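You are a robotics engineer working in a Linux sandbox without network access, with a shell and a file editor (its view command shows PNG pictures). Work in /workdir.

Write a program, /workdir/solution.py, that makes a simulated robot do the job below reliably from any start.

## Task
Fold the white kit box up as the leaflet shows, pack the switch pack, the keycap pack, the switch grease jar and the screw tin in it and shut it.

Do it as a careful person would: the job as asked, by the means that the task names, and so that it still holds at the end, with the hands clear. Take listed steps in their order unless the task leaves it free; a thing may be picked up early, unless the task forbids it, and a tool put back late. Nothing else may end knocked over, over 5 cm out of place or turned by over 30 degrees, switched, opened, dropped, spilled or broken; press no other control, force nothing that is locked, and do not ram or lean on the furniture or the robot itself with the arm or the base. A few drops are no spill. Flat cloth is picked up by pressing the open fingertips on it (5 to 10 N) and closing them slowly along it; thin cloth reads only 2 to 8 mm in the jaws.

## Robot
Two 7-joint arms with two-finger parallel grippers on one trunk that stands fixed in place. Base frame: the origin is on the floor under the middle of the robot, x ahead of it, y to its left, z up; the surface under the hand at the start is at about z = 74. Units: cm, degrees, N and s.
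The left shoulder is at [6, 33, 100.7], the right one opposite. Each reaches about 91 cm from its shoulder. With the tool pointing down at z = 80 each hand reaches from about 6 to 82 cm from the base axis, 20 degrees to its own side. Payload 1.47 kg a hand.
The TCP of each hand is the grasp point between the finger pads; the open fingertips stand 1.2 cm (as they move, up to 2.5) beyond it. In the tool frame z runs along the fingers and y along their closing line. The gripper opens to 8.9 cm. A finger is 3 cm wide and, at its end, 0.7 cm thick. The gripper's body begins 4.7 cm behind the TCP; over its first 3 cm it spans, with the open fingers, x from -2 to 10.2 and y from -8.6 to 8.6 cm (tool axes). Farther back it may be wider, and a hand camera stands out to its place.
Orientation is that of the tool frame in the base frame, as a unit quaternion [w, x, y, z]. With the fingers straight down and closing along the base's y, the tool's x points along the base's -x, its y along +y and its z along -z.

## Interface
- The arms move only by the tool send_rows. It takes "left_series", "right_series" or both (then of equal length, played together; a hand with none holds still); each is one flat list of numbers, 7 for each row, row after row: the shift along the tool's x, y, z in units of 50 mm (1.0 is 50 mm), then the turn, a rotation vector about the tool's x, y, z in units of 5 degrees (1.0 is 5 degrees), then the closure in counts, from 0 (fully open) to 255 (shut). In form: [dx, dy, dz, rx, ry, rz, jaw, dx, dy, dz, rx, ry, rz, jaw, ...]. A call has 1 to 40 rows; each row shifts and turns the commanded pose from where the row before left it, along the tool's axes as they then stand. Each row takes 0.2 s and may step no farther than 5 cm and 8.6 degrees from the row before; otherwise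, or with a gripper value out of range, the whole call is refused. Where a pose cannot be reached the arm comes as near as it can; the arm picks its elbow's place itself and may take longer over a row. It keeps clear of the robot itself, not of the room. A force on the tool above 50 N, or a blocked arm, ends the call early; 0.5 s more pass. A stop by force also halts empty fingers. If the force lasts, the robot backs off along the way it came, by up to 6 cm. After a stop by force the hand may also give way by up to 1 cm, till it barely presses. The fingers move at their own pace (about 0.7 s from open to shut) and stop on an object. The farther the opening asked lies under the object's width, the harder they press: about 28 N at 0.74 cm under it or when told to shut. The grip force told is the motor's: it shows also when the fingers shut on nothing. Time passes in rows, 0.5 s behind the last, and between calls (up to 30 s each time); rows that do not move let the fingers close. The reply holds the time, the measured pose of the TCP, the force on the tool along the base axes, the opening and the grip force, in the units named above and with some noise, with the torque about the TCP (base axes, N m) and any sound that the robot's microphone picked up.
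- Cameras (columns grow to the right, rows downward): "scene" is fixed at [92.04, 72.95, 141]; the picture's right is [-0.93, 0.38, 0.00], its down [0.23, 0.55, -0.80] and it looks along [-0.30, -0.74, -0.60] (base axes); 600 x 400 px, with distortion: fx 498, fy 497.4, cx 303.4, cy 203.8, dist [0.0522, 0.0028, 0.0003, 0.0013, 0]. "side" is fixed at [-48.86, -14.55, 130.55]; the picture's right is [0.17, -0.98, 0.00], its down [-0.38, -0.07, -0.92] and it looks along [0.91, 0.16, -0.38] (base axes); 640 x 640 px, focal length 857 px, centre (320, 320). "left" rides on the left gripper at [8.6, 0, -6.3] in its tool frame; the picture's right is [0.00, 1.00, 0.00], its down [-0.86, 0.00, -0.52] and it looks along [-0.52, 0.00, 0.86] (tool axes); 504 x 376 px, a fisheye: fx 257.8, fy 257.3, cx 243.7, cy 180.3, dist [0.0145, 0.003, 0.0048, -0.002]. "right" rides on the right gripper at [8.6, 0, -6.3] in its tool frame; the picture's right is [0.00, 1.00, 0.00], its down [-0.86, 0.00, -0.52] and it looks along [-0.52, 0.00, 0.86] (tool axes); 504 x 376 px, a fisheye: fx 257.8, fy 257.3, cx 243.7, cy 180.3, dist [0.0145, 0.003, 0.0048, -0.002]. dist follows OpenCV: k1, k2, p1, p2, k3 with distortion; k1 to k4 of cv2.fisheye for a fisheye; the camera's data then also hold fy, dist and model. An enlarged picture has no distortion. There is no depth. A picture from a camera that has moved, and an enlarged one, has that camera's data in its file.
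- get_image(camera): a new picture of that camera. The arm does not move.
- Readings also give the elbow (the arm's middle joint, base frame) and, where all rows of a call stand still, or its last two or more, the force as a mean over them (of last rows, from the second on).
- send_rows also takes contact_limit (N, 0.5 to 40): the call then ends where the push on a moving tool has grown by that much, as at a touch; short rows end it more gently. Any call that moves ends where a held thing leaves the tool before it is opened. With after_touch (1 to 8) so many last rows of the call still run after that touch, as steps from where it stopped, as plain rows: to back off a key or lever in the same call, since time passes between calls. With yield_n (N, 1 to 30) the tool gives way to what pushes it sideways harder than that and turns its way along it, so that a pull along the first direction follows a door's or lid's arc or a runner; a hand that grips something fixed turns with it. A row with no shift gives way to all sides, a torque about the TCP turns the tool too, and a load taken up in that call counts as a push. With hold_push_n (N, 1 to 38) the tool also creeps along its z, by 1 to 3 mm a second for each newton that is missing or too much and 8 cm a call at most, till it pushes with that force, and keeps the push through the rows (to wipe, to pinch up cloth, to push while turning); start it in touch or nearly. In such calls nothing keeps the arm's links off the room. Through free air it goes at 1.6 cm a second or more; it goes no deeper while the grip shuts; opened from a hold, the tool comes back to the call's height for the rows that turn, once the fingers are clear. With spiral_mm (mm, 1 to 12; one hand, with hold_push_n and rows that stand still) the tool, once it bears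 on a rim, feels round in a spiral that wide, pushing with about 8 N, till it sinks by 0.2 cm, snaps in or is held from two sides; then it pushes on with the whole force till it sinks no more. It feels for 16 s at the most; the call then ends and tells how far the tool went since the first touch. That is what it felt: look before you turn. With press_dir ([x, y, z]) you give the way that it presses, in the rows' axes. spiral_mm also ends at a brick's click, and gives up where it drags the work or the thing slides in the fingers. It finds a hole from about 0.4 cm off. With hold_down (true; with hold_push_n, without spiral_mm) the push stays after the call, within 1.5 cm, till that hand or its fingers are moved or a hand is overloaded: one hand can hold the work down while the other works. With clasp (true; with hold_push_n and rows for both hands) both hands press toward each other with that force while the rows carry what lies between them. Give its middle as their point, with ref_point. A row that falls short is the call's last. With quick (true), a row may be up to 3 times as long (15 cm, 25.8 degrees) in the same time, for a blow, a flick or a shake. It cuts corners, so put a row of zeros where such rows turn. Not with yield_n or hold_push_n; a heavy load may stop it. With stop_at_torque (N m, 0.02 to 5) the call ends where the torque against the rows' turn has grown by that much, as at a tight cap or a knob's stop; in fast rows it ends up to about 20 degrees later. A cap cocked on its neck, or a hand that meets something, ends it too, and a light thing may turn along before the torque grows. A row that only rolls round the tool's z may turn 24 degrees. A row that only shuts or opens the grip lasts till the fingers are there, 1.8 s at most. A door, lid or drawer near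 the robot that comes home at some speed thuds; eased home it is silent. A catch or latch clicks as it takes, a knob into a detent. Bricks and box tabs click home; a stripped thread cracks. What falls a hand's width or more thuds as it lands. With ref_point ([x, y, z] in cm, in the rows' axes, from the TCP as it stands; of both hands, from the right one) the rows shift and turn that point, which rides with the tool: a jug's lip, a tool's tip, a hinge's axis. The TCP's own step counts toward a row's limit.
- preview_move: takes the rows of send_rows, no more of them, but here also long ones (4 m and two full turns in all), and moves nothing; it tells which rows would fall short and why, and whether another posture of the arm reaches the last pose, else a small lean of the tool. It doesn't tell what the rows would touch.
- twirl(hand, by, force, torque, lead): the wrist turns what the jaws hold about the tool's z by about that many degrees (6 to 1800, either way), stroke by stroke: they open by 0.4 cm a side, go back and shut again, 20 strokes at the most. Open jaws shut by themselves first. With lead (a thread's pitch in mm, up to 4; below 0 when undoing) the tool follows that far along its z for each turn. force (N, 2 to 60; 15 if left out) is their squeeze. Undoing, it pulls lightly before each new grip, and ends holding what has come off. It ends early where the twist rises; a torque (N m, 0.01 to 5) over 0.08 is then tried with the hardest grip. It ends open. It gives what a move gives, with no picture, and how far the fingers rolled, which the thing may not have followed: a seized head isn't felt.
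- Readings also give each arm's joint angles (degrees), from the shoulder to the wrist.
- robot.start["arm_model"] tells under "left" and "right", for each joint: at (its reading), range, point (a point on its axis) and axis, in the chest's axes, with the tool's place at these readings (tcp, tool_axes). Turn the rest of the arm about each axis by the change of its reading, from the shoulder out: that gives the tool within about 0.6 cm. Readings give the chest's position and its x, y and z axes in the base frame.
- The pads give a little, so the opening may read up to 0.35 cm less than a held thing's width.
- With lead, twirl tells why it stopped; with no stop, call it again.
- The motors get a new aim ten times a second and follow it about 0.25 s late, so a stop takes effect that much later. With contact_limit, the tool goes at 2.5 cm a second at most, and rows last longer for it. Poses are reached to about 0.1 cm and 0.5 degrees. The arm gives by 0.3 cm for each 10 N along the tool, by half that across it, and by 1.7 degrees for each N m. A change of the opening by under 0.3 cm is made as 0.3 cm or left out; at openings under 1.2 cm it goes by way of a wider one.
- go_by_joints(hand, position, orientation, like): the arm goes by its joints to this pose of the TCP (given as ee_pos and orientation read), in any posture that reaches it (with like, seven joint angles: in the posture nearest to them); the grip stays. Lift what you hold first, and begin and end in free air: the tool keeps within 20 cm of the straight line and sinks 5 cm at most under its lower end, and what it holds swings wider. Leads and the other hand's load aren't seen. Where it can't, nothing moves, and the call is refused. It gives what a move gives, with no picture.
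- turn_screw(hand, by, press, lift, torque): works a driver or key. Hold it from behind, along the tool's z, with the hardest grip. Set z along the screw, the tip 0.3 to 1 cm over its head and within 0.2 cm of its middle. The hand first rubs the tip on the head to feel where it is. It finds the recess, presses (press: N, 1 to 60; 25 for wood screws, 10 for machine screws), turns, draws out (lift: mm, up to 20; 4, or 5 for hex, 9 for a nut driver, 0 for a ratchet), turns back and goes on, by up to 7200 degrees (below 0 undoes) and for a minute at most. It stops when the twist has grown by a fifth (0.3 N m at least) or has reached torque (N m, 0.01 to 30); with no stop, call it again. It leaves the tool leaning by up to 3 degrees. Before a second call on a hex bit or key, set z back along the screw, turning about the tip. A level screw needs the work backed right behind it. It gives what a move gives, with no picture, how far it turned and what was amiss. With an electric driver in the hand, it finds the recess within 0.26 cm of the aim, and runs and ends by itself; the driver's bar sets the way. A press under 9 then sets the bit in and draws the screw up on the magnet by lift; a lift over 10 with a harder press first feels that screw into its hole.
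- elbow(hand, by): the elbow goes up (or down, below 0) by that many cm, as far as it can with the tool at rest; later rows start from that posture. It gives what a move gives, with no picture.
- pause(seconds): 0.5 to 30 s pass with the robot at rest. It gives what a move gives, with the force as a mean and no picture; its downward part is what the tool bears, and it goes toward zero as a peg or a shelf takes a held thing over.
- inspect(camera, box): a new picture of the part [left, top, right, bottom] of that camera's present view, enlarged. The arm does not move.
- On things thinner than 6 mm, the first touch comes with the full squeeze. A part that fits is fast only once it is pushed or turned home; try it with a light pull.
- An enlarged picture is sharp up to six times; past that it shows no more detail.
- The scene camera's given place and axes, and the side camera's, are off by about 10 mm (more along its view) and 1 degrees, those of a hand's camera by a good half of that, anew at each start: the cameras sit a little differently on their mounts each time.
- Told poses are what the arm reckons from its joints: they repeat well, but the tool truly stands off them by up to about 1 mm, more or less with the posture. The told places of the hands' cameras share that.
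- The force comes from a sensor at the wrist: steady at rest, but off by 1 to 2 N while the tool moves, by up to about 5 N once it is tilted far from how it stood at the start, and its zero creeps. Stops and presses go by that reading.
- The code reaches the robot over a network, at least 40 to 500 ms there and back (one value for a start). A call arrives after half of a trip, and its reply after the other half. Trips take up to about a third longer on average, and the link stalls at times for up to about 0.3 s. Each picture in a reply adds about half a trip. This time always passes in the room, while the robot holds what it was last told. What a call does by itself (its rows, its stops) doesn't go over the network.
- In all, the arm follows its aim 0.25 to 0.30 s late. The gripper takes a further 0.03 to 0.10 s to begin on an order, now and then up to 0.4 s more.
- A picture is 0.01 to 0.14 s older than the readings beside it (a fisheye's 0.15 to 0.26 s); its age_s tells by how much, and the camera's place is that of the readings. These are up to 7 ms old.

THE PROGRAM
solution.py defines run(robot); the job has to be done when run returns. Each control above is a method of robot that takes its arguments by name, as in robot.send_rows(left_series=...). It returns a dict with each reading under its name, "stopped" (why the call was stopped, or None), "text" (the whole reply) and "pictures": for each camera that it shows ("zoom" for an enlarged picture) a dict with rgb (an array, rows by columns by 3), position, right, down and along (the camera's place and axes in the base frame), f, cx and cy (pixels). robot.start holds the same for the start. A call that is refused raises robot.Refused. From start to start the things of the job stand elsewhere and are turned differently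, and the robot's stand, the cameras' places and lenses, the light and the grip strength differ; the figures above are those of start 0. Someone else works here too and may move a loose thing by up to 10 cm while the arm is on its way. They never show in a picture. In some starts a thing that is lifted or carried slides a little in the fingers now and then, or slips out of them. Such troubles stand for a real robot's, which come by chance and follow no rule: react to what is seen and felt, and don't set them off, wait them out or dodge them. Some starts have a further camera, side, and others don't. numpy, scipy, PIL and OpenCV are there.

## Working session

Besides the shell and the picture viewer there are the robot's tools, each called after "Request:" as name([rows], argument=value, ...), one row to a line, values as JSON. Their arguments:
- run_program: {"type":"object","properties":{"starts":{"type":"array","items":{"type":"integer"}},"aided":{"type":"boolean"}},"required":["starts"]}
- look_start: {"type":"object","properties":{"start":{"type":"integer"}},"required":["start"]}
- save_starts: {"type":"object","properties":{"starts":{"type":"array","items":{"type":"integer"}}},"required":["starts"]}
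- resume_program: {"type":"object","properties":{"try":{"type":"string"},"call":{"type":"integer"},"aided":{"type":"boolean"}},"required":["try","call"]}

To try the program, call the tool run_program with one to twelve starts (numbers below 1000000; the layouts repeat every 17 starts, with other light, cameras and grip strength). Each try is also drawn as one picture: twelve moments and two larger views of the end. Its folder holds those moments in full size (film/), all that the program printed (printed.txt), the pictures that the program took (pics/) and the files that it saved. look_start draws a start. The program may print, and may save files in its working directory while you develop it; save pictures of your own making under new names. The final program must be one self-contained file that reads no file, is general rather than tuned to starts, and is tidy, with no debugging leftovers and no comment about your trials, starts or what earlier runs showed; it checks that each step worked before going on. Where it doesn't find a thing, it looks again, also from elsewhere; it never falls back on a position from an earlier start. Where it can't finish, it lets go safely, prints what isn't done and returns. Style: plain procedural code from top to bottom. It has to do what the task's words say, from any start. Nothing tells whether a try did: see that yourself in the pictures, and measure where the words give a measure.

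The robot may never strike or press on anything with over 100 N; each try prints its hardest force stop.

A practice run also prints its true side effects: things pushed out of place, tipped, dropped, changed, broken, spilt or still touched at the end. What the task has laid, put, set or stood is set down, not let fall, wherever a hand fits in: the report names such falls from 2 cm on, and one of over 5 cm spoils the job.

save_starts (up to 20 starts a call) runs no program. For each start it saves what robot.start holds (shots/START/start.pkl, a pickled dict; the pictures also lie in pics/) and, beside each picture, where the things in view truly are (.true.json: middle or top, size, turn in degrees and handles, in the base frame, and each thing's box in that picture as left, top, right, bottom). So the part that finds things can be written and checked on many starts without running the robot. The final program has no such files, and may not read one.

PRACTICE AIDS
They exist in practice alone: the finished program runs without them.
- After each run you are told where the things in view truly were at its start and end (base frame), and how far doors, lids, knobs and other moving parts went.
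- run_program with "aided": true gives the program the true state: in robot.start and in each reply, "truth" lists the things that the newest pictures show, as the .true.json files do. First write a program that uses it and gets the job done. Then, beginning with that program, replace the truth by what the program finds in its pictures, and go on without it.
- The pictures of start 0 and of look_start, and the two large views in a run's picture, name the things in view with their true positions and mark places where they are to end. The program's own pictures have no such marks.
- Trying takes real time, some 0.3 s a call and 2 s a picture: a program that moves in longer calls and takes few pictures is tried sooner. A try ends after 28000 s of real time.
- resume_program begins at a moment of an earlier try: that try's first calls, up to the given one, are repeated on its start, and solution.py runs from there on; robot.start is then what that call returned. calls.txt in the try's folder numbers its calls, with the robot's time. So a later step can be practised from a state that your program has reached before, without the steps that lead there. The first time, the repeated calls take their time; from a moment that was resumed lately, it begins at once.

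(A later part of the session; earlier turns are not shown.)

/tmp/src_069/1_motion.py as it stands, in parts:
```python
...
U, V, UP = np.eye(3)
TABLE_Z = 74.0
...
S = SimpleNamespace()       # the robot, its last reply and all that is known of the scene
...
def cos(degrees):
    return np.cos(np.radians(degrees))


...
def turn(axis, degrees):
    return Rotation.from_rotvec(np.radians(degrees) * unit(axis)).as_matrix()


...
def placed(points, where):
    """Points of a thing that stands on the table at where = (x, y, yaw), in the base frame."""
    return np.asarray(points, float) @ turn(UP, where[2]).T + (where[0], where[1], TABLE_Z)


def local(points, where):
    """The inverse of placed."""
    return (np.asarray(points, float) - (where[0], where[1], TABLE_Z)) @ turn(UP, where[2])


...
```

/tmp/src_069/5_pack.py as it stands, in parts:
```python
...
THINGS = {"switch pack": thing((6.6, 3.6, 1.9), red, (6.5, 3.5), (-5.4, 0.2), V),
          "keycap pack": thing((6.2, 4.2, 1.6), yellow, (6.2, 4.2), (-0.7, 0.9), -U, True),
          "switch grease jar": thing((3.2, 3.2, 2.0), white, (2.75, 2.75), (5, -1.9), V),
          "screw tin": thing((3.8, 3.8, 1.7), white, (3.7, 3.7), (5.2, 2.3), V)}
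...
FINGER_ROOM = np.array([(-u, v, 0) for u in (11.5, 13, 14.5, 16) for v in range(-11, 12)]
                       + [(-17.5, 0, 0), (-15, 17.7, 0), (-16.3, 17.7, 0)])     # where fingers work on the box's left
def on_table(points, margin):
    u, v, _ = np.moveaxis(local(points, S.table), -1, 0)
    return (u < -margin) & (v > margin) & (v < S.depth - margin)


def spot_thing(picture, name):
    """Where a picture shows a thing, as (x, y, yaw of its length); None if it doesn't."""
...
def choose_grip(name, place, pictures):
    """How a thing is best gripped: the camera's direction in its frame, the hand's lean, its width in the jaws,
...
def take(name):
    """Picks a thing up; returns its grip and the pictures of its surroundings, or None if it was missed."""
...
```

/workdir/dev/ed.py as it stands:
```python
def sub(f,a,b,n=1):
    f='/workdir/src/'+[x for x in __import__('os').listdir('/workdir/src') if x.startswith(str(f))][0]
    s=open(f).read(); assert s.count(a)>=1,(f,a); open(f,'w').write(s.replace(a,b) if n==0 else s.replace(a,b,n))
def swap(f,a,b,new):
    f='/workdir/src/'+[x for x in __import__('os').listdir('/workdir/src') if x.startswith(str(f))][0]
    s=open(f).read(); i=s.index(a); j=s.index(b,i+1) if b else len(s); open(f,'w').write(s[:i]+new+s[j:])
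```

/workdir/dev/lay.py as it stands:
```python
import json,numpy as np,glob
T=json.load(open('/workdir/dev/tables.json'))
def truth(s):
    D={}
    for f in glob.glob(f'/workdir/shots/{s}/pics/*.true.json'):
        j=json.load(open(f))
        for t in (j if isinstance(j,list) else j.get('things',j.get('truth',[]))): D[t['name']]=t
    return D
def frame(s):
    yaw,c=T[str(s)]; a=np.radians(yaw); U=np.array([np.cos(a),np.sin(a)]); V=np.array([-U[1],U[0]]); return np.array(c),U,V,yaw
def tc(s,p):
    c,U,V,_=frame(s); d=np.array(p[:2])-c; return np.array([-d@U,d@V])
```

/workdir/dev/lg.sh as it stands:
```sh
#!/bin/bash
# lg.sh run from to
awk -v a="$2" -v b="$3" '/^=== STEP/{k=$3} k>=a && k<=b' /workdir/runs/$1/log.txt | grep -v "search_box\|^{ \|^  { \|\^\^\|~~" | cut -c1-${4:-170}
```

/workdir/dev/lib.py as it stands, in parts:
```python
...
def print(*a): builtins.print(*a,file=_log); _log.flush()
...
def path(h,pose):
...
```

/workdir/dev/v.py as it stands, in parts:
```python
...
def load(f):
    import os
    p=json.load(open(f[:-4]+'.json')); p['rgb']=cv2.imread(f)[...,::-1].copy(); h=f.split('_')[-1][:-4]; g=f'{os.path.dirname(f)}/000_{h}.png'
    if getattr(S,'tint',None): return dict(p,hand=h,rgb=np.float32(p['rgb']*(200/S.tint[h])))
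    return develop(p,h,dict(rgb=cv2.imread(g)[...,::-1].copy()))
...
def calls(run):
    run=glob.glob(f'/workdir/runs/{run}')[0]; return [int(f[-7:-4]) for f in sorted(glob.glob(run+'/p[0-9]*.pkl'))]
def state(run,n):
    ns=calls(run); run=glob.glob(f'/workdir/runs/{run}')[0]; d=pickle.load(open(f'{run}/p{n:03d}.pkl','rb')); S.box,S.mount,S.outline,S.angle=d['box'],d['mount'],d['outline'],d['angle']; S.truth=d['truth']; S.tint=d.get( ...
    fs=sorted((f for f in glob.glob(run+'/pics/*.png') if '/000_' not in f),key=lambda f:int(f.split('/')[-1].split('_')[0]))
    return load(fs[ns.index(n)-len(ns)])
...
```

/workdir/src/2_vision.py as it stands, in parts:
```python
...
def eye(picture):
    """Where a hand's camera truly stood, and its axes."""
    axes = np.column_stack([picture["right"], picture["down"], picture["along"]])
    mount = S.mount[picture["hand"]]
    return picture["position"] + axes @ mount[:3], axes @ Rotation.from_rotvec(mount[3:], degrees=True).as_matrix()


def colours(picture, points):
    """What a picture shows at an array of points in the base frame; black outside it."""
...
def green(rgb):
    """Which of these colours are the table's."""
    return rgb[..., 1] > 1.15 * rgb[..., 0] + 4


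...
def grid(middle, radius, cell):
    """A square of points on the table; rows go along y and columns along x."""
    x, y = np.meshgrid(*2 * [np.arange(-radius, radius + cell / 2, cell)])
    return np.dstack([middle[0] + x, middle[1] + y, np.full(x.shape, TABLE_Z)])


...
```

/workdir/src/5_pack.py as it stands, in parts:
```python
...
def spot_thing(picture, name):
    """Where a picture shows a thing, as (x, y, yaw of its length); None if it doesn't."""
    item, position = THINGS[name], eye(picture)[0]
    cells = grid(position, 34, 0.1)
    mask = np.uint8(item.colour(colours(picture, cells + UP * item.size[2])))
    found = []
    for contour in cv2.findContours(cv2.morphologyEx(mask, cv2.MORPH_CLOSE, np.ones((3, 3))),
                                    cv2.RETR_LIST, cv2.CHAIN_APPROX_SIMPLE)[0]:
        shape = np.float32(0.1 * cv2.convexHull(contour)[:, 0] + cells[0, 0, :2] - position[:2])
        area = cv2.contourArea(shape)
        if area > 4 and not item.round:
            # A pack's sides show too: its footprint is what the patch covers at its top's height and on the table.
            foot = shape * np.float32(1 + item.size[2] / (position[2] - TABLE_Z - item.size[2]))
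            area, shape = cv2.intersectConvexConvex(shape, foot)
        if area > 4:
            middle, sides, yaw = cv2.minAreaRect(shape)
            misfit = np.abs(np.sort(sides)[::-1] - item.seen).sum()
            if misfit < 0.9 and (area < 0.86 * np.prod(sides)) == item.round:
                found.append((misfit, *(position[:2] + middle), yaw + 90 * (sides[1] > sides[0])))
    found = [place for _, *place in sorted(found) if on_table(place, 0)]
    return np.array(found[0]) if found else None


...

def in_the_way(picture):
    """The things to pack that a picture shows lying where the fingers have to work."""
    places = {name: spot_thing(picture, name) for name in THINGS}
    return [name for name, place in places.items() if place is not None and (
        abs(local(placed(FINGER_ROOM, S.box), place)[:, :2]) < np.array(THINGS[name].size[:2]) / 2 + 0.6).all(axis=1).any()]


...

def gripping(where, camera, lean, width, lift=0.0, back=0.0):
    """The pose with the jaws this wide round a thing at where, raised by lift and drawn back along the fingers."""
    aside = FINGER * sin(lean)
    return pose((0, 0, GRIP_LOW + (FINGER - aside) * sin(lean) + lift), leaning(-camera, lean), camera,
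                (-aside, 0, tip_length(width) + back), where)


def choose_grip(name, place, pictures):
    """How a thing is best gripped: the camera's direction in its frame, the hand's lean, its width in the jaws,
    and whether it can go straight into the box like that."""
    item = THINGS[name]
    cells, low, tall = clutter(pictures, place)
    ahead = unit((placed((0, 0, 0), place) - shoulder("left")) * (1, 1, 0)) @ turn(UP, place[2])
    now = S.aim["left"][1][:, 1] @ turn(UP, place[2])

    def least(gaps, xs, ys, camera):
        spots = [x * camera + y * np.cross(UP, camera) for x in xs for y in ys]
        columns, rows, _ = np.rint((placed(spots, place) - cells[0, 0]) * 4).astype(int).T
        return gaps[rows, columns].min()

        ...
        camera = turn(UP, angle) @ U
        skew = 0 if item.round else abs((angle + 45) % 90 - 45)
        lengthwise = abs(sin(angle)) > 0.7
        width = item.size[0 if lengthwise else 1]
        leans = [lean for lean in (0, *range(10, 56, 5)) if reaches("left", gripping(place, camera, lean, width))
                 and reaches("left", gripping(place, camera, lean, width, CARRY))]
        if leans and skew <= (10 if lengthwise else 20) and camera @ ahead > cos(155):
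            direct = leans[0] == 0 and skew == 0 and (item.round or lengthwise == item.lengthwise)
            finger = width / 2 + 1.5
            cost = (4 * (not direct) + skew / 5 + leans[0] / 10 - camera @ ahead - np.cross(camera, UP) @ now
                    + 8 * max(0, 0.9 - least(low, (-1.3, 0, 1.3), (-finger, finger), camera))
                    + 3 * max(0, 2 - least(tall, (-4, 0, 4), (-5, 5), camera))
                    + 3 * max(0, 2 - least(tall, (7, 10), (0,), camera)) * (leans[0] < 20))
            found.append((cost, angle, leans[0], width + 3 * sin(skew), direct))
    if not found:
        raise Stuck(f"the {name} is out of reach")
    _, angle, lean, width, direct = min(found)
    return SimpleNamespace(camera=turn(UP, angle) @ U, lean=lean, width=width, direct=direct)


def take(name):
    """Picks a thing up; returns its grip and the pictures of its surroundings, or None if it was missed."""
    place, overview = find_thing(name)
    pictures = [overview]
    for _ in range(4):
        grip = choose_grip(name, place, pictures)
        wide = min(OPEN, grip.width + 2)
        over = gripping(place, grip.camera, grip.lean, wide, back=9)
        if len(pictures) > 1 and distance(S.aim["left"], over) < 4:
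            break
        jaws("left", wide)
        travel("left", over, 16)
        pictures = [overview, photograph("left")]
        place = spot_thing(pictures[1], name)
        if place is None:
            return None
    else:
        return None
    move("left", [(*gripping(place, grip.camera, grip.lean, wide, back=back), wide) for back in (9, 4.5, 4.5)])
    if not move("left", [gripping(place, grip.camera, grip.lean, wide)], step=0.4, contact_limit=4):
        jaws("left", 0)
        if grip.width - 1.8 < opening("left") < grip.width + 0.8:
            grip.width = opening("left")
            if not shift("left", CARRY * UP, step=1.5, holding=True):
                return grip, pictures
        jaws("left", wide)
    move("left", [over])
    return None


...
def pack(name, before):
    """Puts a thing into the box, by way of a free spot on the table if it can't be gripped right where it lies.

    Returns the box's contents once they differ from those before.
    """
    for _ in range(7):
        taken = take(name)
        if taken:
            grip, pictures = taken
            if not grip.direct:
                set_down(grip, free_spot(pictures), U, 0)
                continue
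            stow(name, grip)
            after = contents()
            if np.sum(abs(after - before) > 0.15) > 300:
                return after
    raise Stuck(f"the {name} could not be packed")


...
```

```bash
cd /workdir; cat > /tmp/t.py <<'E'
exec(open('dev/v.py').read())
import re,os
from multiprocessing import Pool
def cands(picture,name):
    item, position = THINGS[name], eye(picture)[0]
    cells = grid(position, 34, 0.1)
    mask = np.uint8(item.colour(colours(picture, cells + UP * item.size[2])))
    for contour in cv2.findContours(cv2.morphologyEx(mask, cv2.MORPH_CLOSE, np.ones((3, 3))),cv2.RETR_LIST, cv2.CHAIN_APPROX_SIMPLE)[0]:
        shape = np.float32(0.1 * cv2.convexHull(contour)[:, 0] + cells[0, 0, :2] - position[:2])
        area = cv2.contourArea(shape)
        if area > 4:
            middle, sides, yaw = cv2.minAreaRect(shape)
            misfit = np.abs(np.sort(sides)[::-1] - item.seen).sum()
            pl=position[:2]+middle
            if misfit < 0.9 and (area < 0.86 * np.prod(sides)) and on_table([*pl,0],0):
                r=cv2.minEnclosingCircle(shape)[1]
                yield pl,misfit,area/np.prod(sides),area/(np.pi*r*r),cv2.contourArea(contour)*.01/area
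def go(run):
    out=[]
    if not os.path.exists(f'runs/{run}/state1.pkl'): return out
    d=pickle.load(open(f'runs/{run}/state1.pkl','rb')); S.table,S.depth=d['table'],d['depth']
    for n in calls(run)[5:]:
        try: p=state(run,n)
        except Exception: continue
        for name in ('screw tin','switch grease jar'):
            for pl,*v in cands(p,name):
                t=S.truth.get(name); e=np.linalg.norm(pl-t['centre'][:2]) if t else 99
                out.append((run,n,name,e,np.linalg.norm(pl-eye(p)[0][:2]),*v,*local([*pl,74],S.box)[:2]))
    return out
R=sum(Pool(4).map(go,[r[5:] for r in sorted(glob.glob('runs/06[6-9]*'))]),[])
pickle.dump(R,open('/tmp/R.pkl','wb'))
T=np.array([r[3:] for r in R if r[3]<.8]); print(len(T)); print(np.percentile(T,[0,1,5,50,95,100],axis=0))
for r in R:
    if r[3]>=.8: print(r[:3],np.array(r[3:]))
E
nproc; time python3 /tmp/t.py
```

```text
2
790
[[  0.     0.38   0.     0.78   0.65   0.58 -52.76 -19.56]
 [  0.02   1.92   0.     0.79   0.81   0.96 -52.59 -17.7 ]
 [  0.05   4.62   0.     0.79   0.9    0.97 -46.52 -13.13]
 [  0.16  17.19   0.19   0.8    0.94   0.98 -30.28   4.29]
 [  0.4   28.48   0.5    0.82   0.96   0.98 -20.88  15.55]
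 [  0.8   44.53   0.9    0.85   0.98   0.99   5.1   17.87]]
('066_start1', 97, 'screw tin') [  1.02  30.83   0.45   0.8    0.94   0.98 -27.56  14.22]
('066_start1', 102, 'screw tin') [  0.87  25.8    0.3    0.8    0.93   0.98 -27.17  14.69]
('066_start1', 271, 'switch grease jar') [53.22 21.87  0.79  0.74  0.64  0.87  6.69 15.43]
('066_start1', 275, 'screw tin') [34.62 32.24  0.6   0.58  0.37  0.82  7.29  7.18]
('066_start1', 310, 'screw tin') [36.24 21.65  0.71  0.63  0.49  0.89  9.34 10.64]
('066_start1', 338, 'switch grease jar') [55.95 22.8   0.43  0.74  0.66  0.9   9.28  8.76]
('066_start1', 341, 'switch grease jar') [ 20.54  27.07   0.86   0.79   0.74   0.97 -26.07  13.71]
('066_start1', 372, 'switch grease jar') [55.75 23.14  0.67  0.74  0.66  0.91  9.19  8.34]
('066_start1', 382, 'switch grease jar') [ 20.37  26.99   0.79   0.8    0.71   0.97 -26.06  13.71]
('066_start1', 408, 'switch grease jar') [ 20.5   26.97   0.65   0.8    0.73   0.97 -25.93  13.79]
('066_start1', 442, 'switch grease jar') [26.36 23.14  0.74  0.73  0.63  0.92  9.19  8.31]
('066_start1', 448, 'switch grease jar') [11.36 22.79  0.37  0.73  0.64  0.89  9.45  8.55]
('066_start1', 483, 'switch grease jar') [11.06 23.14  0.73  0.76  0.69  0.93  9.18  8.33]
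('066_start1', 489, 'switch grease jar') [11.35 22.91  0.63  0.73  0.65  0.85  9.27  8.61]
('066_start1', 495, 'switch grease jar') [11.36 22.86  0.74  0.75  0.7   0.9   9.37  8.62]
('066_start1', 504, 'switch grease jar') [11.35 22.82  0.3   0.72  0.65  0.88  9.48  8.54]
('066_start4', 131, 'switch grease jar') [  1.13  31.77   0.3    0.81   0.9    0.97 -32.91   4.74]
('066_start4', 136, 'screw tin') [  0.88  29.25   0.43   0.8    0.93   0.98 -40.65  10.66]
('066_start4', 138, 'switch grease jar') [42.94 21.93  0.8   0.69  0.57  0.93 10.56  9.96]
('066_start4', 183, 'switch grease jar') [44.77 34.63  0.8   0.67  0.44  0.78 11.44 -6.96]
('066_start4', 185, 'switch grease jar') [22.62 19.47  0.2   0.63  0.45  0.83 -9.44  6.43]
('066_start4', 187, 'screw tin') [50.05 22.51  0.9   0.72  0.61  0.93  9.66 10.26]
('066_start4', 187, 'switch grease jar') [44.73 34.61  0.7   0.65  0.43  0.78 11.38 -6.88]
('066_start4', 230, 'switch grease jar') [42.44 22.24  0.72  0.7   0.58  0.91  9.96 10.26]
('066_start4', 232, 'screw tin') [48.27 32.74  0.6   0.66  0.43  0.93  7.83  7.27]
('066_start4', 253, 'screw tin') [50.26 22.62  0.79  0.69  0.6   0.94  9.74  9.84]
('066_start4', 260, 'switch grease jar') [42.57 22.24  0.47  0.72  0.6   0.93  9.89 10.19]
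('066_start4', 279, 'switch grease jar') [42.54 22.38  0.42  0.72  0.63  0.93  9.84 10.34]
('066_start4', 308, 'switch grease jar') [40.98 22.3   0.22  0.73  0.69  0.81  7.17 15.42]
('066_start4', 318, 'switch grease jar') [42.62 22.45  0.87  0.68  0.59  0.92 10.01 10.06]
('066_start4', 332, 'screw tin') [ 14.55  33.16   0.55   0.72   0.47   0.89 -26.22  12.39]
('066_start4', 338, 'switch grease jar') [39.1  28.1   0.3   0.71  0.56  0.73  6.91  4.88]
('066_start4', 347, 'switch grease jar') [43.18 22.01  0.75  0.71  0.66  0.92 10.5  10.04]
('066_start4', 368, 'switch grease jar') [ 30.56  35.51   0.83   0.76   0.65   0.75 -23.9   33.35]
('066_start4', 378, 'switch grease jar') [ 11.01  26.62   0.48   0.76   0.56   0.94 -25.84  12.91]
('066_start4', 393, 'switch grease jar') [41.41 24.57  0.56  0.67  0.56  0.81  9.11  8.  ]
('066_start4', 418, 'switch grease jar') [41.42 24.57  0.56  0.67  0.57  0.82  9.12  7.97]
('066_start4', 445, 'switch grease jar') [26.2  24.57  0.56  0.66  0.56  0.81  9.13  7.97]
('066_start4', 451, 'switch grease jar') [10.78 24.69  0.35  0.66  0.54  0.82  9.02  7.92]
('066_start4', 492, 'switch grease jar') [10.79 24.52  0.49  0.66  0.54  0.81  9.33  7.79]
('066_start8', 87, 'switch grease jar') [48.95 35.37  0.76  0.82  0.67  0.55 17.62 18.86]
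('066_start8', 94, 'screw tin') [  1.17  28.66   0.07   0.79   0.95   0.98 -28.74   7.27]
('066_start8', 94, 'screw tin') [50.73 32.35  0.6   0.57  0.39  0.91 18.7  21.69]
('066_start8', 94, 'switch grease jar') [  1.02  24.77   0.1    0.79   0.93   0.97 -26.57   0.28]
('066_start8', 99, 'screw tin') [  1.1   19.02   0.1    0.79   0.94   0.98 -28.95   6.59]
('066_start8', 99, 'switch grease jar') [  0.82  11.91   0.3    0.82   0.96   0.98 -26.78  -0.37]
('066_start8', 218, 'switch grease jar') [33.6  31.18  0.45  0.75  0.67  0.55  5.8   1.13]
('066_start8', 311, 'switch grease jar') [23.17 22.32  0.69  0.81  0.69  0.91 -4.99  4.32]
('066_start8', 483, 'screw tin') [ 0.99 31.72  0.28  0.76  0.63  0.91  4.99  1.48]
('067_start17', 135, 'switch grease jar') [ 2.13 27.08  0.88  0.86  0.75  0.84  6.6  -0.49]
('067_start17', 143, 'screw tin') [33.16 28.03  0.23  0.82  0.77  0.78  3.94 -1.07]
('067_start21', 115, 'screw tin') [42.69 31.38  0.63  0.84  0.67  0.84  6.21 -0.45]
('067_start21', 122, 'screw tin') [39.33 28.83  0.84  0.85  0.67  0.75  2.92 -1.31]
('067_start21', 144, 'switch grease jar') [ 6.56 27.17  0.3   0.83  0.74  0.94  7.32  4.4 ]
('067_start23', 26, 'screw tin') [60.55 28.21  0.72  0.62  0.44  0.88 21.82  7.01]
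('067_start23', 37, 'switch grease jar') [  1.08  19.78   0.14   0.79   0.93   0.97 -21.37  -6.98]
('067_start23', 127, 'switch grease jar') [ 74.04  38.49   0.89   0.81   0.6    0.48 -68.84  -8.53]
('067_start23', 134, 'screw tin') [20.75 31.55  0.71  0.83  0.67  0.76  5.76 -0.7 ]
('067_start24', 38, 'switch grease jar') [  1.3   34.03   0.3    0.81   0.89   0.98 -35.59   2.34]
('067_start24', 42, 'screw tin') [  1.23  27.2    0.73   0.78   0.74   0.97 -43.74   3.21]
('067_start24', 42, 'switch grease jar') [  0.99  20.4    0.1    0.8    0.92   0.98 -36.44   1.97]
('067_start24', 57, 'switch grease jar') [  1.29  33.96   0.3    0.79   0.89   0.98 -35.62   2.26]
('067_start24', 61, 'screw tin') [  1.19  27.12   0.8    0.77   0.76   0.97 -43.78   3.16]
('067_start24', 61, 'switch grease jar') [  0.98  20.29   0.1    0.81   0.93   0.97 -36.44   1.93]
('067_start24', 66, 'screw tin') [64.08 30.16  0.43  0.77  0.63  0.8  19.26 -0.32]
('067_start24', 76, 'switch grease jar') [  1.29  33.92   0.27   0.8    0.89   0.97 -35.6    2.27]
('067_start24', 81, 'switch grease jar') [  1.02  20.34   0.1    0.81   0.93   0.98 -36.44   1.89]
('067_start24', 142, 'screw tin') [ 63.42  35.94   0.8    0.53   0.35   0.93  16.96 -11.  ]
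('067_start24', 169, 'screw tin') [ 63.41  35.94   0.8    0.54   0.35   0.94  16.93 -11.02]
('067_start24', 203, 'screw tin') [37.95 30.1   0.75  0.74  0.63  0.77  2.98 -0.66]
('067_start24', 218, 'screw tin') [ 33.38  36.05   0.5    0.54   0.35   0.92  16.9  -11.13]
('067_start26', 113, 'screw tin') [52.73 45.68  0.6   0.57  0.36  0.96 15.55 -4.71]
('067_start26', 151, 'screw tin') [43.81 31.2   0.6   0.84  0.62  0.85  6.14 -0.32]
('067_start26', 157, 'screw tin') [40.96 28.58  0.74  0.83  0.78  0.85  3.39 -1.17]
('067_start26', 177, 'screw tin') [32.85 28.65  0.56  0.82  0.78  0.83  3.46 -1.15]
('067_start26', 191, 'screw tin') [20.73 31.76  0.7   0.81  0.64  0.79  5.71 -0.66]
('067_start26', 197, 'switch grease jar') [ 6.63 26.93  0.52  0.82  0.73  0.9   7.65  4.28]
('067_start27', 39, 'screw tin') [  0.91  24.18   0.3    0.81   0.94   0.99 -21.25  12.01]
('067_start27', 39, 'switch grease jar') [  1.09  23.77   0.32   0.8    0.93   0.97 -24.72   4.49]
('067_start27', 44, 'screw tin') [  0.94  22.65   0.3    0.81   0.94   0.98 -21.52  12.44]
('067_start27', 44, 'switch grease jar') [  0.95  15.87   0.2    0.8    0.96   0.97 -24.92   4.98]
('067_start27', 145, 'screw tin') [29.77 32.09  0.68  0.86  0.65  0.81  6.08 -0.62]
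('067_start27', 153, 'screw tin') [27.67 29.49  0.63  0.82  0.78  0.83  3.61 -0.76]
('067_start27', 169, 'screw tin') [32.05 29.58  0.27  0.81  0.78  0.82  3.63 -0.71]
('067_start27', 177, 'screw tin') [32.06 29.53  0.36  0.83  0.78  0.83  3.64 -0.72]
('067_start28', 85, 'screw tin') [ 32.34  45.68   0.6    0.52   0.33   0.87 -18.31  15.99]
('067_start28', 114, 'screw tin') [25.6  26.18  0.29  0.83  0.79  0.8   3.75 -1.24]
('067_start28', 118, 'switch grease jar') [ 5.78 22.11  0.63  0.62  0.43  0.92 -0.71 -0.59]
('067_start28', 125, 'screw tin') [20.91 29.04  0.8   0.8   0.61  0.76  5.87 -0.43]
('067_start28', 131, 'screw tin') [ 25.56  37.7    0.7    0.57   0.38   0.95  20.57 -17.92]
('067_start28', 131, 'screw tin') [ 27.    45.61   0.4    0.52   0.33   0.95 -18.23  15.88]
('067_start29', 40, 'screw tin') [34.05 17.13  0.8   0.81  0.73  0.88 11.28  8.29]
('067_start29', 40, 'switch grease jar') [  0.92  30.17   0.2    0.8    0.92   0.97 -28.14  12.25]
('067_start29', 123, 'switch grease jar') [  8.01  15.22   0.78   0.82   0.82   0.55 -22.67   5.42]
('067_start29', 136, 'screw tin') [29.3  30.43  0.85  0.86  0.71  0.83  6.26 -0.48]
('067_start29', 144, 'screw tin') [27.25 34.21  0.46  0.83  0.75  0.8   4.19 -0.43]
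('067_start29', 162, 'screw tin') [ 2.99 30.25  0.79  0.81  0.63  0.79  6.43 -0.42]
('067_start30', 35, 'screw tin') [  1.1   26.1    0.11   0.81   0.95   0.98 -21.71  14.64]
('067_start30', 41, 'screw tin') [  1.05  24.98   0.38   0.79   0.95   0.98 -20.99  14.9 ]
('067_start30', 41, 'switch grease jar') [  1.15  34.25   0.1    0.82   0.89   0.97 -38.51  18.84]
('067_start30', 122, 'screw tin') [28.76 28.8   0.36  0.83  0.78  0.84  3.96 -0.5 ]
('067_start32', 135, 'switch grease jar') [25.66 26.67  0.74  0.81  0.59  0.93 -5.   -1.79]
('067_start32', 148, 'screw tin') [52.28 31.86  0.76  0.85  0.68  0.85  6.31 -0.36]
('067_start32', 154, 'screw tin') [49.42 25.62  0.83  0.84  0.77  0.81  3.6  -1.36]
('067_start32', 170, 'screw tin') [32.9  25.68  0.56  0.79  0.74  0.79  3.64 -1.46]
('067_start32', 191, 'switch grease jar') [ 6.75 27.49  0.19  0.86  0.76  0.91  7.7   4.47]
('067_start33', 33, 'screw tin') [  1.03  20.13   0.36   0.81   0.92   0.98 -21.35  -7.81]
('067_start33', 139, 'screw tin') [29.38 31.98  0.46  0.85  0.7   0.82  6.06 -0.54]
('067_start33', 147, 'screw tin') [27.3  24.53  0.38  0.84  0.78  0.75  3.99 -0.91]
('067_start33', 165, 'switch grease jar') [ 6.57 27.36  0.46  0.8   0.79  0.89  7.69  4.29]
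('067_start49', 34, 'switch grease jar') [  3.05  26.07   0.6    0.81   0.93   0.98 -27.29  -7.38]
('067_start49', 38, 'switch grease jar') [  1.38   7.58   0.4    0.81   0.96   0.98 -25.92  -5.83]
('067_start49', 190, 'screw tin') [21.5  32.02  0.86  0.83  0.62  0.82  6.42 -0.59]
('067_start49', 196, 'switch grease jar') [ 6.95 27.46  0.49  0.84  0.77  0.9   7.63  4.62]
('069_start19', 93, 'switch grease jar') [  0.95  23.21   0.2    0.81   0.9    0.97 -24.66  15.85]
('069_start19', 107, 'screw tin') [  1.46  37.92   0.2    0.81   0.9    0.98 -38.51   7.09]
('069_start19', 107, 'switch grease jar') [  1.05  29.03   0.3    0.84   0.89   0.98 -24.55  15.52]
('069_start19', 111, 'screw tin') [  0.91  25.34   0.2    0.8    0.94   0.97 -39.05   6.79]
('069_start19', 111, 'switch grease jar') [  0.83  25.59   0.3    0.8    0.93   0.97 -24.99  15.09]
('069_start19', 216, 'screw tin') [58.15 34.1   0.4   0.51  0.33  0.93 16.01 21.94]
('069_start19', 292, 'switch grease jar') [32.76 22.43  0.5   0.8   0.77  0.92  6.98 14.62]
('069_start19', 296, 'screw tin') [47.08 32.39  0.6   0.57  0.36  0.8   6.93  7.1 ]
('069_start19', 387, 'screw tin') [45.77 31.57  0.78  0.75  0.68  0.87  5.2   1.16]
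('069_start19', 516, 'switch grease jar') [26.49 23.64  0.88  0.83  0.66  0.95  9.27  8.5 ]
('069_start19', 522, 'switch grease jar') [11.29 23.65  0.88  0.82  0.65  0.95  9.3   8.44]
('069_start34', 107, 'switch grease jar') [  0.95  24.1    0.2    0.81   0.93   0.98 -25.63   1.15]
('069_start34', 111, 'screw tin') [  0.8   27.1    0.18   0.8    0.92   0.98 -34.85  12.64]
('069_start34', 138, 'switch grease jar') [ 20.99  23.42   0.65   0.75   0.57   0.95 -23.25  22.94]
('069_start34', 221, 'switch grease jar') [33.02 20.04  0.85  0.8   0.68  0.78  3.99 16.84]
('069_start34', 297, 'switch grease jar') [37.1  21.62  0.69  0.74  0.61  0.67 10.45 10.54]
('069_start34', 385, 'switch grease jar') [ 17.69  33.24   0.54   0.71   0.54   0.96 -30.68  18.99]
('069_start34', 400, 'switch grease jar') [36.84 21.81  0.74  0.69  0.57  0.73 10.03 10.9 ]
('069_start34', 431, 'switch grease jar') [34.82 24.56  0.65  0.71  0.5   0.9   8.58  8.06]
('069_start34', 463, 'switch grease jar') [34.8  24.57  0.56  0.69  0.51  0.89  8.53  8.07]
('069_start34', 488, 'switch grease jar') [34.79 24.57  0.66  0.72  0.51  0.86  8.42  8.12]
('069_start34', 517, 'switch grease jar') [10.78 10.3   0.69  0.64  0.52  0.79 -9.49  4.3 ]
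('069_start34', 524, 'switch grease jar') [25.71 24.58  0.48  0.71  0.51  0.89  8.46  8.08]
('069_start34', 530, 'switch grease jar') [10.69 24.58  0.52  0.76  0.52  0.88  8.46  8.06]
('069_start34', 547, 'switch grease jar') [10.67 24.58  0.63  0.74  0.5   0.89  8.48  8.03]
('069_start34', 564, 'switch grease jar') [10.69 24.58  0.58  0.71  0.53  0.9   8.49  8.09]
('069_start34', 570, 'switch grease jar') [10.74 24.58  0.51  0.72  0.52  0.89  8.43  8.16]
('069_start34', 577, 'switch grease jar') [10.7  24.58  0.49  0.75  0.54  0.9   8.43  8.12]
('069_start34', 586, 'switch grease jar') [10.69 24.58  0.5   0.75  0.53  0.88  8.45  8.1 ]
('069_start41', 112, 'switch grease jar') [  1.28  38.12   0.3    0.84   0.83   0.97 -37.75  10.26]
('069_start41', 116, 'switch grease jar') [  0.81  27.37   0.2    0.8    0.91   0.97 -38.36  10.34]
('069_start41', 118, 'switch grease jar') [44.72 27.46  0.5   0.76  0.48  0.52  5.47  5.72]
('069_start41', 171, 'switch grease jar') [45.16 27.38  0.69  0.64  0.45  0.55  5.91  5.34]
('069_start41', 213, 'screw tin') [55.04 32.61  0.8   0.57  0.36  0.94  7.9   7.09]
('069_start41', 239, 'switch grease jar') [47.2  32.65  0.79  0.58  0.36  0.91  7.93  7.26]
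('069_start41', 245, 'switch grease jar') [46.44 30.52  0.77  0.8   0.73  0.65  6.02  0.58]
('069_start41', 268, 'switch grease jar') [49.32 20.61  0.83  0.78  0.63  0.92 10.21 10.91]
('069_start41', 524, 'screw tin') [ 3.55  9.02  0.72  0.84  0.67  0.6   5.36 -1.01]
('069_start43', 106, 'switch grease jar') [  1.93  33.38   0.21   0.81   0.91   0.98 -34.95   3.16]
('069_start43', 110, 'screw tin') [  1.73  27.12   0.2    0.79   0.96   0.98 -41.06   7.28]
('069_start43', 110, 'switch grease jar') [  1.39  19.76   0.27   0.8    0.94   0.97 -35.49   2.47]
('069_start43', 137, 'switch grease jar') [ 16.16  14.99   0.15   0.6    0.41   0.92 -25.67  14.37]
('069_start43', 152, 'switch grease jar') [30.48 22.15  0.6   0.7   0.56  0.82 -8.16 -7.18]
('069_start43', 207, 'screw tin') [52.22 22.12  0.85  0.64  0.45  0.87  9.23 10.44]
('069_start43', 242, 'switch grease jar') [48.12 21.18  0.8   0.69  0.61  0.96 10.37 10.42]
('069_start43', 265, 'switch grease jar') [48.3  21.11  0.6   0.71  0.63  0.94 10.56 10.41]
('069_start43', 278, 'switch grease jar') [ 16.19   3.71   0.32   0.78   0.55   0.95 -25.89  14.51]
('069_start43', 301, 'switch grease jar') [44.42 32.71  0.6   0.59  0.39  0.93  7.06  6.85]
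('069_start43', 370, 'switch grease jar') [46.43 23.71  0.4   0.77  0.67  0.94  8.87  8.47]
('069_start43', 420, 'switch grease jar') [46.44 23.61  0.8   0.79  0.71  0.96  8.95  8.53]
('069_start43', 455, 'switch grease jar') [46.47 23.61  0.63  0.8   0.69  0.97  8.96  8.53]
('069_start46', 98, 'screw tin') [  1.55  28.88   0.1    0.8    0.94   0.98 -23.41   3.38]
('069_start46', 98, 'switch grease jar') [  1.59  31.     0.2    0.83   0.91   0.98 -29.61   8.78]
('069_start46', 106, 'switch grease jar') [  0.82  29.62   0.1    0.8    0.91   0.98 -29.81   7.25]
('069_start46', 140, 'switch grease jar') [  6.38  20.87   0.83   0.81   0.57   0.94 -26.75  12.62]
('069_start46', 216, 'screw tin') [45.52 33.49  0.8   0.55  0.4   0.84 15.04 25.05]
('069_start46', 338, 'screw tin') [ 21.19  29.85   0.5    0.77   0.58   0.67 -12.66  19.67]
('069_start46', 343, 'screw tin') [34.54 22.03  0.35  0.73  0.68  0.92  9.14 10.48]
('069_start46', 351, 'screw tin') [34.54 22.05  0.28  0.74  0.69  0.91  9.16 10.47]
('069_start46', 354, 'screw tin') [ 21.15  29.8    0.35   0.82   0.62   0.81 -12.72  19.65]
('069_start46', 359, 'screw tin') [34.58 22.02  0.85  0.74  0.65  0.93  9.15 10.65]
('069_start46', 368, 'screw tin') [34.51 22.13  0.55  0.73  0.66  0.94  9.12 10.48]
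('069_start46', 401, 'screw tin') [29.76 30.89  0.83  0.72  0.65  0.83  5.42  1.11]
('069_start46', 444, 'switch grease jar') [  7.2   28.22   0.45   0.84   0.64   0.96 -27.01  13.08]
('069_start46', 452, 'screw tin') [ 21.92  32.19   0.1    0.51   0.33   0.97 -45.93  -2.41]
('069_start50', 57, 'switch grease jar') [48.43  6.44  0.78  0.78  0.64  0.78  9.49 -8.59]
('069_start50', 104, 'switch grease jar') [58.6  11.67  0.78  0.62  0.49  0.59  9.25 -5.82]
('069_start50', 171, 'switch grease jar') [38.15 20.74  0.82  0.73  0.63  0.91 -8.87  6.92]
('069_start50', 266, 'screw tin') [ 44.47  36.72   0.9    0.66   0.46   0.98  10.3  -10.19]
('069_start50', 266, 'switch grease jar') [57.07 20.76  0.4   0.7   0.62  0.91 10.28 10.55]
('069_start50', 279, 'switch grease jar') [63.25 40.07  0.9   0.79  0.63  0.96 16.4  16.74]
('069_start50', 439, 'switch grease jar') [ 36.98  27.89   0.89   0.67   0.47   0.69 -14.6   -5.69]
('069_start50', 518, 'screw tin') [32.47 35.43  0.75  0.76  0.55  0.73 -1.52 -7.79]
('069_start50', 518, 'switch grease jar') [ 18.18  20.97   0.59   0.56   0.41   0.87 -10.53   7.84]
('069_start66', 84, 'switch grease jar') [38.5  21.57  0.4   0.63  0.49  0.9  10.26 10.85]
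('069_start66', 101, 'switch grease jar') [  1.05  29.37   0.1    0.78   0.92   0.95 -30.47  13.11]
('069_start66', 111, 'switch grease jar') [  0.91  32.57   0.07   0.8    0.91   0.97 -30.6   13.05]
('069_start66', 111, 'switch grease jar') [41.24 13.69  0.78  0.7   0.63  0.76  9.01  5.43]
('069_start66', 159, 'switch grease jar') [32.16 22.75  0.58  0.75  0.7   0.84 -7.43 -7.8 ]
('069_start66', 216, 'screw tin') [62.17 22.74  0.58  0.67  0.53  0.87  9.17 10.37]
('069_start66', 242, 'screw tin') [62.2  22.79  0.66  0.65  0.49  0.87  9.1  10.31]
('069_start66', 250, 'switch grease jar') [42.36 21.9   0.56  0.63  0.54  0.89 10.39 10.03]
('069_start66', 273, 'switch grease jar') [42.55 21.64  0.23  0.65  0.56  0.9  10.6  10.16]
('069_start66', 286, 'switch grease jar') [45.   37.3   0.2   0.56  0.43  0.48 12.83 18.74]
('069_start66', 347, 'screw tin') [62.39 22.7   0.71  0.62  0.44  0.87  9.2  10.52]
('069_start66', 359, 'switch grease jar') [28.57 22.58  0.63  0.77  0.75  0.83 -5.15  3.57]
('069_start66', 379, 'screw tin') [60.33 31.92  0.89  0.83  0.71  0.93  5.21  0.89]
('069_start66', 379, 'switch grease jar') [41.15 24.33  0.51  0.71  0.63  0.91  8.86  8.21]
('069_start66', 398, 'switch grease jar') [41.16 24.28  0.51  0.74  0.62  0.92  8.88  8.38]
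('069_start66', 437, 'switch grease jar') [41.16 24.23  0.65  0.76  0.64  0.92  8.87  8.43]
('069_start66', 483, 'switch grease jar') [11.15 23.94  0.59  0.74  0.65  0.89  9.08  8.61]
('069_start66', 517, 'switch grease jar') [10.87 24.29  0.51  0.79  0.66  0.93  8.84  8.42]
('069_start66', 523, 'screw tin') [ 0.96 31.83  0.3   0.72  0.61  0.89  4.89  1.48]
('069_start66', 530, 'screw tin') [ 0.96 31.86  0.1   0.74  0.59  0.85  4.84  1.49]
('069_start66', 530, 'switch grease jar') [10.94 24.24  0.76  0.76  0.65  0.89  8.86  8.49]
('069_start66', 538, 'switch grease jar') [11.19 23.94  0.49  0.74  0.68  0.89  9.09  8.66]
real	1m41.785s
user	2m43.934s
sys	0m31.329s
```

```bash
cd /workdir; cat > /tmp/e.py <<'E'
exec(open('dev/ed.py').read())
sub(5,'''            if misfit < 0.9 and (area < 0.86 * np.prod(sides)) == item.round:
''','''            circle = np.pi * cv2.minEnclosingCircle(contour)[1] ** 2
            if misfit < 0.9 and (cv2.contourArea(contour) > 0.76 * circle if item.round else area > 0.86 * np.prod(sides)):
''')
swap(5,'def in_the_way','def gripping','''def covers(name, place, points, margin):
    """Which of these points lie over or under a thing at a place."""
    return (abs(local(points, place)[..., :2]) < np.array(THINGS[name].size[:2]) / 2 + margin).all(axis=-1)


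def in_the_way(picture):
    """The things to pack that a picture shows lying where the fingers have to work."""
    places = {name: spot_thing(picture, name) for name in THINGS}
    return [name for name, place in places.items()
            if place is not None and covers(name, place, placed(FINGER_ROOM, S.box), 0.6).any()]


def clutter(pictures, around, name=None):
    """A square of points round a place, and how far each is from anything on the table and from anything big.

    The named thing, which stands at that place, doesn't count.
    """
    cells = grid(around, 40, 0.25)
    rgb = np.array([colours(picture, cells) for picture in pictures])
    taken = ~green(rgb).any(axis=0) & on_table(cells, 1)
    for part in np.linspace(0, 1, 4) if name else ():
        position = eye(pictures[-1])[0]
        rise = part * THINGS[name].size[2] / (position[2] - TABLE_Z)
        taken &= ~covers(name, around, cells + rise * (position - cells), 0.4)
    low = cv2.morphologyEx(np.uint8(taken), cv2.MORPH_OPEN, np.ones((5, 5)))
    tall = cv2.morphologyEx(np.uint8(taken & (rgb[..., 0] > 55).any(axis=0)), cv2.MORPH_OPEN, np.ones((25, 25)))
    return cells, *(0.25 * cv2.distanceTransform(1 - mask, cv2.DIST_L2, 5) for mask in (low, tall))


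''')
sub(5,'def choose_grip(name, place, pictures):','def choose_grip(name, place, pictures, tries):')
sub(5,'''    and whether it can go straight into the box like that."""''','''    and whether it can go straight into the box like that, which counts for more with each try."""''')
sub(5,'clutter(pictures, place)','clutter(pictures, place, name)')
sub(5,'''            finger = width / 2 + 1.5
            cost = (4 * (not direct) + skew / 5 + leans[0] / 10 - camera @ ahead - np.cross(camera, UP) @ now
''','''            finger, alike = width / 2 + 1.5, np.cross(camera, UP) @ now
            cost = ((4 + 2 * tries) * (not direct) + skew / 5 + leans[0] / 10 - camera @ ahead
                    - alike - (len(pictures) > 1 and alike > cos(6))
''')
sub(5,'def take(name):','def take(name, tries=0):')
sub(5,'grip = choose_grip(name, place, pictures)','grip = choose_grip(name, place, pictures, tries)')
sub(5,'''    for _ in range(7):
        taken = take(name)''','''    for tries in range(9):
        taken = take(name, tries)''')
E
python3 /tmp/e.py; cat > /tmp/t.py <<'E'
exec(open('dev/v.py').read())
import re
run='069_start43'
d=pickle.load(open(f'runs/{run}/state7.pkl','rb')); vars(S).update(d)
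L=open(f'runs/{run}/log.txt').read()
ns=[int(m[1]) for m in re.finditer(r'spot (\d+) keycap',L) if int(m[1])>430]; print(ns)
for a,b in zip(ns[::2],ns[1::2]):
    ps=[state(run,a),state(run,b)]
    for k in (1,2):
        pl=spot_thing(ps[k-1],'keycap pack'); S.aim['left']=(np.zeros(3),turn(UP,pl[2]+90)@np.diag([-1,1,-1.]))
        print(a,pl,choose_grip('keycap pack',pl,ps[:k],0))
E
python3 /tmp/t.py
```

```text
[469, 474, 486, 490, 502, 506, 518, 522, 534, 538, 550, 554, 566, 571]
469 [ 87.62  13.11 169.11] namespace(camera=array([-1.,  0.,  0.]), lean=40, width=np.float64(4.2), direct=False)
469 [ 87.73  13.15 168.96] namespace(camera=array([-1.,  0.,  0.]), lean=40, width=np.float64(4.2), direct=False)
486 [ 67.45   7.25 157.62] namespace(camera=array([-0., -1.,  0.]), lean=0, width=np.float64(6.2), direct=np.True_)
486 [ 67.46   7.25 157.62] namespace(camera=array([-0., -1.,  0.]), lean=0, width=np.float64(6.2), direct=np.True_)
502 [ 64.24   0.31 150.64] namespace(camera=array([-0., -1.,  0.]), lean=0, width=np.float64(6.2), direct=np.True_)
502 [ 64.31   0.28 150.26] namespace(camera=array([-0., -1.,  0.]), lean=0, width=np.float64(6.2), direct=np.True_)
518 [ 62.59  11.84 159.62] namespace(camera=array([-0., -1.,  0.]), lean=0, width=np.float64(6.2), direct=np.True_)
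518 [ 62.57  11.79 159.44] namespace(camera=array([-0., -1.,  0.]), lean=0, width=np.float64(6.2), direct=np.True_)
534 [ 64.4    0.11 150.07] namespace(camera=array([-0., -1.,  0.]), lean=0, width=np.float64(6.2), direct=np.True_)
534 [ 64.45   0.07 150.26] namespace(camera=array([-0., -1.,  0.]), lean=0, width=np.float64(6.2), direct=np.True_)
550 [ 62.52  11.6  159.23] namespace(camera=array([-0., -1.,  0.]), lean=0, width=np.float64(6.2), direct=np.True_)
550 [ 62.49  11.58 159.27] namespace(camera=array([-0., -1.,  0.]), lean=0, width=np.float64(6.2), direct=np.True_)
566 [ 64.52   0.17 150.26] namespace(camera=array([-0., -1.,  0.]), lean=0, width=np.float64(6.2), direct=np.True_)
566 [ 64.55   0.14 150.8 ] namespace(camera=array([-0., -1.,  0.]), lean=0, width=np.float64(6.2), direct=np.True_)
```

```bash
cd /workdir; dev/lg.sh 069_start50 3 3 330 | sed -n 1,32p
```

```text
=== STEP 3 fold_front call 162 t 350.9
  fit 167 [[28, 34], [14, 22]] [  38.86   -3.62 -122.83] err(-0.03,0.02,-0.2)
} bring_box  ->  call 167 t 356.8 lbe=68 lfe=68 ls=79 rbe=68 rfe~68 rs=82
  fit 171 [[25, 34], [14, 22]] [  38.88   -3.6  -122.89] err(-0.01,0.02,-0.1)
  bear right tip [-0.    3.91  0.96] F [-1.33 -2.17 28.9 ] q [10.6, 27.6, 15.3, 117.5, 23.0, 53.6, 41.2]
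  fit 177 [[14, 21]] [  38.86   -3.7  -122.78] err(-0.11,-0.02,-0.2)
} hold right 30 ->  call 177 t 372.9 lbe=68 lfe=68 ls=79 rbe=68 rfe=68 rs=82
  >> 178 ["left hand out of reach, approached as far as the arm can: row 15 (row 15: the arm would meet the robot's body; short by 1.3 cm and 0.0 degrees)"]
  . 178 l 16 tip [ -1.98 -17.61   0.7 ] F [-0.34 -0.58  0.6 ] w 0.0 lbe=68 lfe=68 ls=79 rbe=68 rfe~68 rs=82
  . 179 l 1 tip [ -1.98 -17.49  -0.59] F [-0.47 -0.19  0.5 ] w 0.0 lbe=68 lfe=68 ls=79 rbe=68 rfe~68 rs=82
  >> 180 ["left hand out of reach, approached as far as the arm can: row 1 (row 1: the arm can't take that pose from this posture; short by 2.8 cm and 0.0 degrees)"]
  . 180 l 6 tip [ -1.98 -17.54  -0.12] F [-0.17 -0.47  0.2 ] w 0.0 lbe=68 lfe=68 ls=79 rbe=68 rfe~68 rs=82
  } unfold_arm left ->  call 180 t 380.1 lbe=68 lfe=68 ls=79 rbe=68 rfe~68 rs=82
  >> 181 ["left hand out of reach, approached as far as the arm can: row 10 (row 10: the arm can't take that pose from this posture; short by 0.7 cm and 0.0 degrees)"]
  . 181 l 11 tip [ -1.99 -17.5    0.07] F [-0.4  -0.49  0.3 ] w 0.0 lbe=68 lfe=68 ls=79 rbe=68 rfe~68 rs=82
  . 182 l 1 tip [ -1.96 -17.54  -0.62] F [-0.03 -0.14  0.4 ] w 0.0 lbe=68 lfe=68 ls=79 rbe=68 rfe~68 rs=82
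  . 183 l 9 tip [ -1.96 -16.7   -0.64] F [-0.34 -0.22  0.3 ] w 0.0 lbe=68 lfe=68 ls=79 rbe=68 rfe~68 rs=82
  . 184 l 40 tip [-2.04 -2.96  5.84] F [ 0.22 -0.34  7.6 ] w 0.0 fw=92 iw=14 lbe=68 lfe=108 ls=83 rbe=68 rfe=108 rs=83 wt=63
  . 185 l 1 tip [-2.04 -2.96  5.81] F [0.22 0.02 7.  ] w 0.0 fw=92 iw=14 lbe=68 lfe=108 ls=83 rbe=68 rfe=108 rs=83 wt=64
  . 186 l 11 tip [-2.03 -5.43  5.81] F [-0.39  1.53  5.9 ] w 4.63 fw=91 iw=12 lbe=68 lfe=107 ls=84 rbe=68 rfe=107 rs=84 wt=68
  . 187 l 4 tip [-2.06 -4.92  4.26] F [1.14 0.26 4.5 ] w 4.48 fw=90 iw=11 lbe=68 lfe=93 ls=89 rbe=68 rfe=93 rs=89 wt=91
  . 188 l 3 tip [-2.04 -4.52  3.64] F [ 0.59 -1.28  8.5 ] w 4.0 fw=88 iw=16 lbe=68 lfe=91 ls=90 rbe=68 rfe=91 rs=90 wt=98
  . 189 l 5 tip [-2.04 -4.87  2.41] F [ 0.29 -3.03  7.7 ] w 2.88 fw=90 iw=44 lbe=68 lfe=90 ls=90 rbe=68 rfe=90 rs=90 wt=98
  . 190 l 4 tip [-2.04 -5.22  1.98] F [ 0.12 -1.11  8.9 ] w 2.11 fw=90 iw=60 lbe=68 lfe=90 ls=90 rbe=68 rfe=90 rs=90 wt=97
  . 191 l 4 tip [-2.05 -5.3   2.01] F [-0.15  3.    8.  ] w 2.04 fw=89 iw=63 lbe=68 lfe=90 ls=90 rbe=68 rfe=90 rs=90 wt=96
} roll_front_wall  -> True call 191 t 409.8 fw=89 iw=63 lbe=68 lfe=90 ls=90 rbe=68 rfe=90 rs=90 wt=96
  . 192 l 10 tip [-2.06 -5.01  1.04] F [-0.11  1.83  2.9 ] w 2.67 fw=89 iw=59 lbe=68 lfe=90 ls=90 rbe=68 rfe=90 rs=90 wt=97
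  . 193 l 5 tip [-2.06 -5.83  1.11] F [ 0.69 -0.51  5.2 ] w 0.92 fw=90 iw=109 lbe=68 lfe=90 ls=89 rbe=68 rfe=90 rs=89 wt=71
  . 194 l 3 tip [-2.06 -5.84  1.1 ] F [-0.98  1.15  0.2 ] w 0.92 fw=90 iw=108 lbe=68 lfe=90 ls=89 rbe=68 rfe=90 rs=89 wt=72
  . 195 l 3 tip [-2.06 -5.83  1.09] F [ 0.58  3.71 12.  ] w 0.92 fw=90 iw=107 lbe=68 lfe=90 ls=89 rbe=68 rfe=90 rs=89 wt=73
  . 196 l 3 tip [-2.08 -5.82  1.04] F [ 0.54  5.23 23.1 ] w 0.97 fw=90 iw=106 lbe=68 lfe=90 ls=89 rbe=68 rfe=90 rs=89 wt=75
  >> 197 ['heard: click, click']
```

```bash
cd /workdir; cat /tmp/wp.py; cat dev/tables.json | head -c 600; echo; grep -h "work_place" runs/06[5-9]*/log.txt | head -0; for r in runs/06[5-9]*; do echo $r $(grep -h "work_place" $r/log.txt | cut -c1-50); done | awk '{print}' | sed 's/} work_place ->//' | column -c 200
```

```text
exec(open('/workdir/dev/v.py').read())
import lay
d=pickle.load(open('runs/052_start1/state1.pkl','rb')); vars(S).update(d)
for s in range(17):
    c,Uu,Vv,yaw=lay.frame(s); S.table=np.r_[c,yaw]; S.depth=48
    pts=[(-l,28.8+k) for l in range(40,82) for k in range(0,15,3)]
    for n,t in lay.truth(s).items():
        if n in('switch pack','keycap pack','switch grease jar','screw tin'):
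            q=lay.tc(s,t['centre']); r=3.8 if 'pack' in n else 2.3
            pts+=[(-q[0]+r*cos(a),q[1]+r*sin(a)) for a in range(0,360,30)]
    S.taken=np.array(pts); w=work_place()
    print(s,'L',local(shoulder('left'),w)[:2].round(),'R',local(shoulder('right'),w)[:2].round(),'in table',local(np.r_[w[:2],74],S.table)[:2],w[2]-yaw)
for h in ('left','right'):
    for q in ([38.4,3.7,-1.6,118.2,-.1,57.9,133.5],[50,10,0,120,0,55,-40],[-20,10,0,120,0,55,40]):
        p,R,_=forward(h,q); x,y,_=p-shoulder(h); q1=-np.degrees(np.arctan2(y,x)); print(h,q,q1,np.degrees(np.arctan2(R[1,0],-R[0,0]))-q1,R[:,2])
{"0": [-134.5, [23.438248625755538, -12.300588420489413]], "1": [-135.5, [31.59365501899515, -18.09599834335562]], "2": [-134.5, [28.41697915218792, -15.445972398303791]], "3": [-135.0, [20.099999999999998, -21.1]], "4": [-135.5, [18.434633421881475, -10.685417041639143]], "5": [-135.0, [28.299999999999994, -22.3]], "6": [-133.5, [17.701714389056185, -19.38664609595732]], "7": [-135.5, [21.24629369690916, -14.958132774614901]], "8": [-135.5, [22.177523408005484, -27.846427349089794]], "9": [-135.0, [27.900000000000002, -15.100000000000001]], "10": [-135.0, [27.900000000000002, -13.7]], "11": [bash: column: command not found
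```

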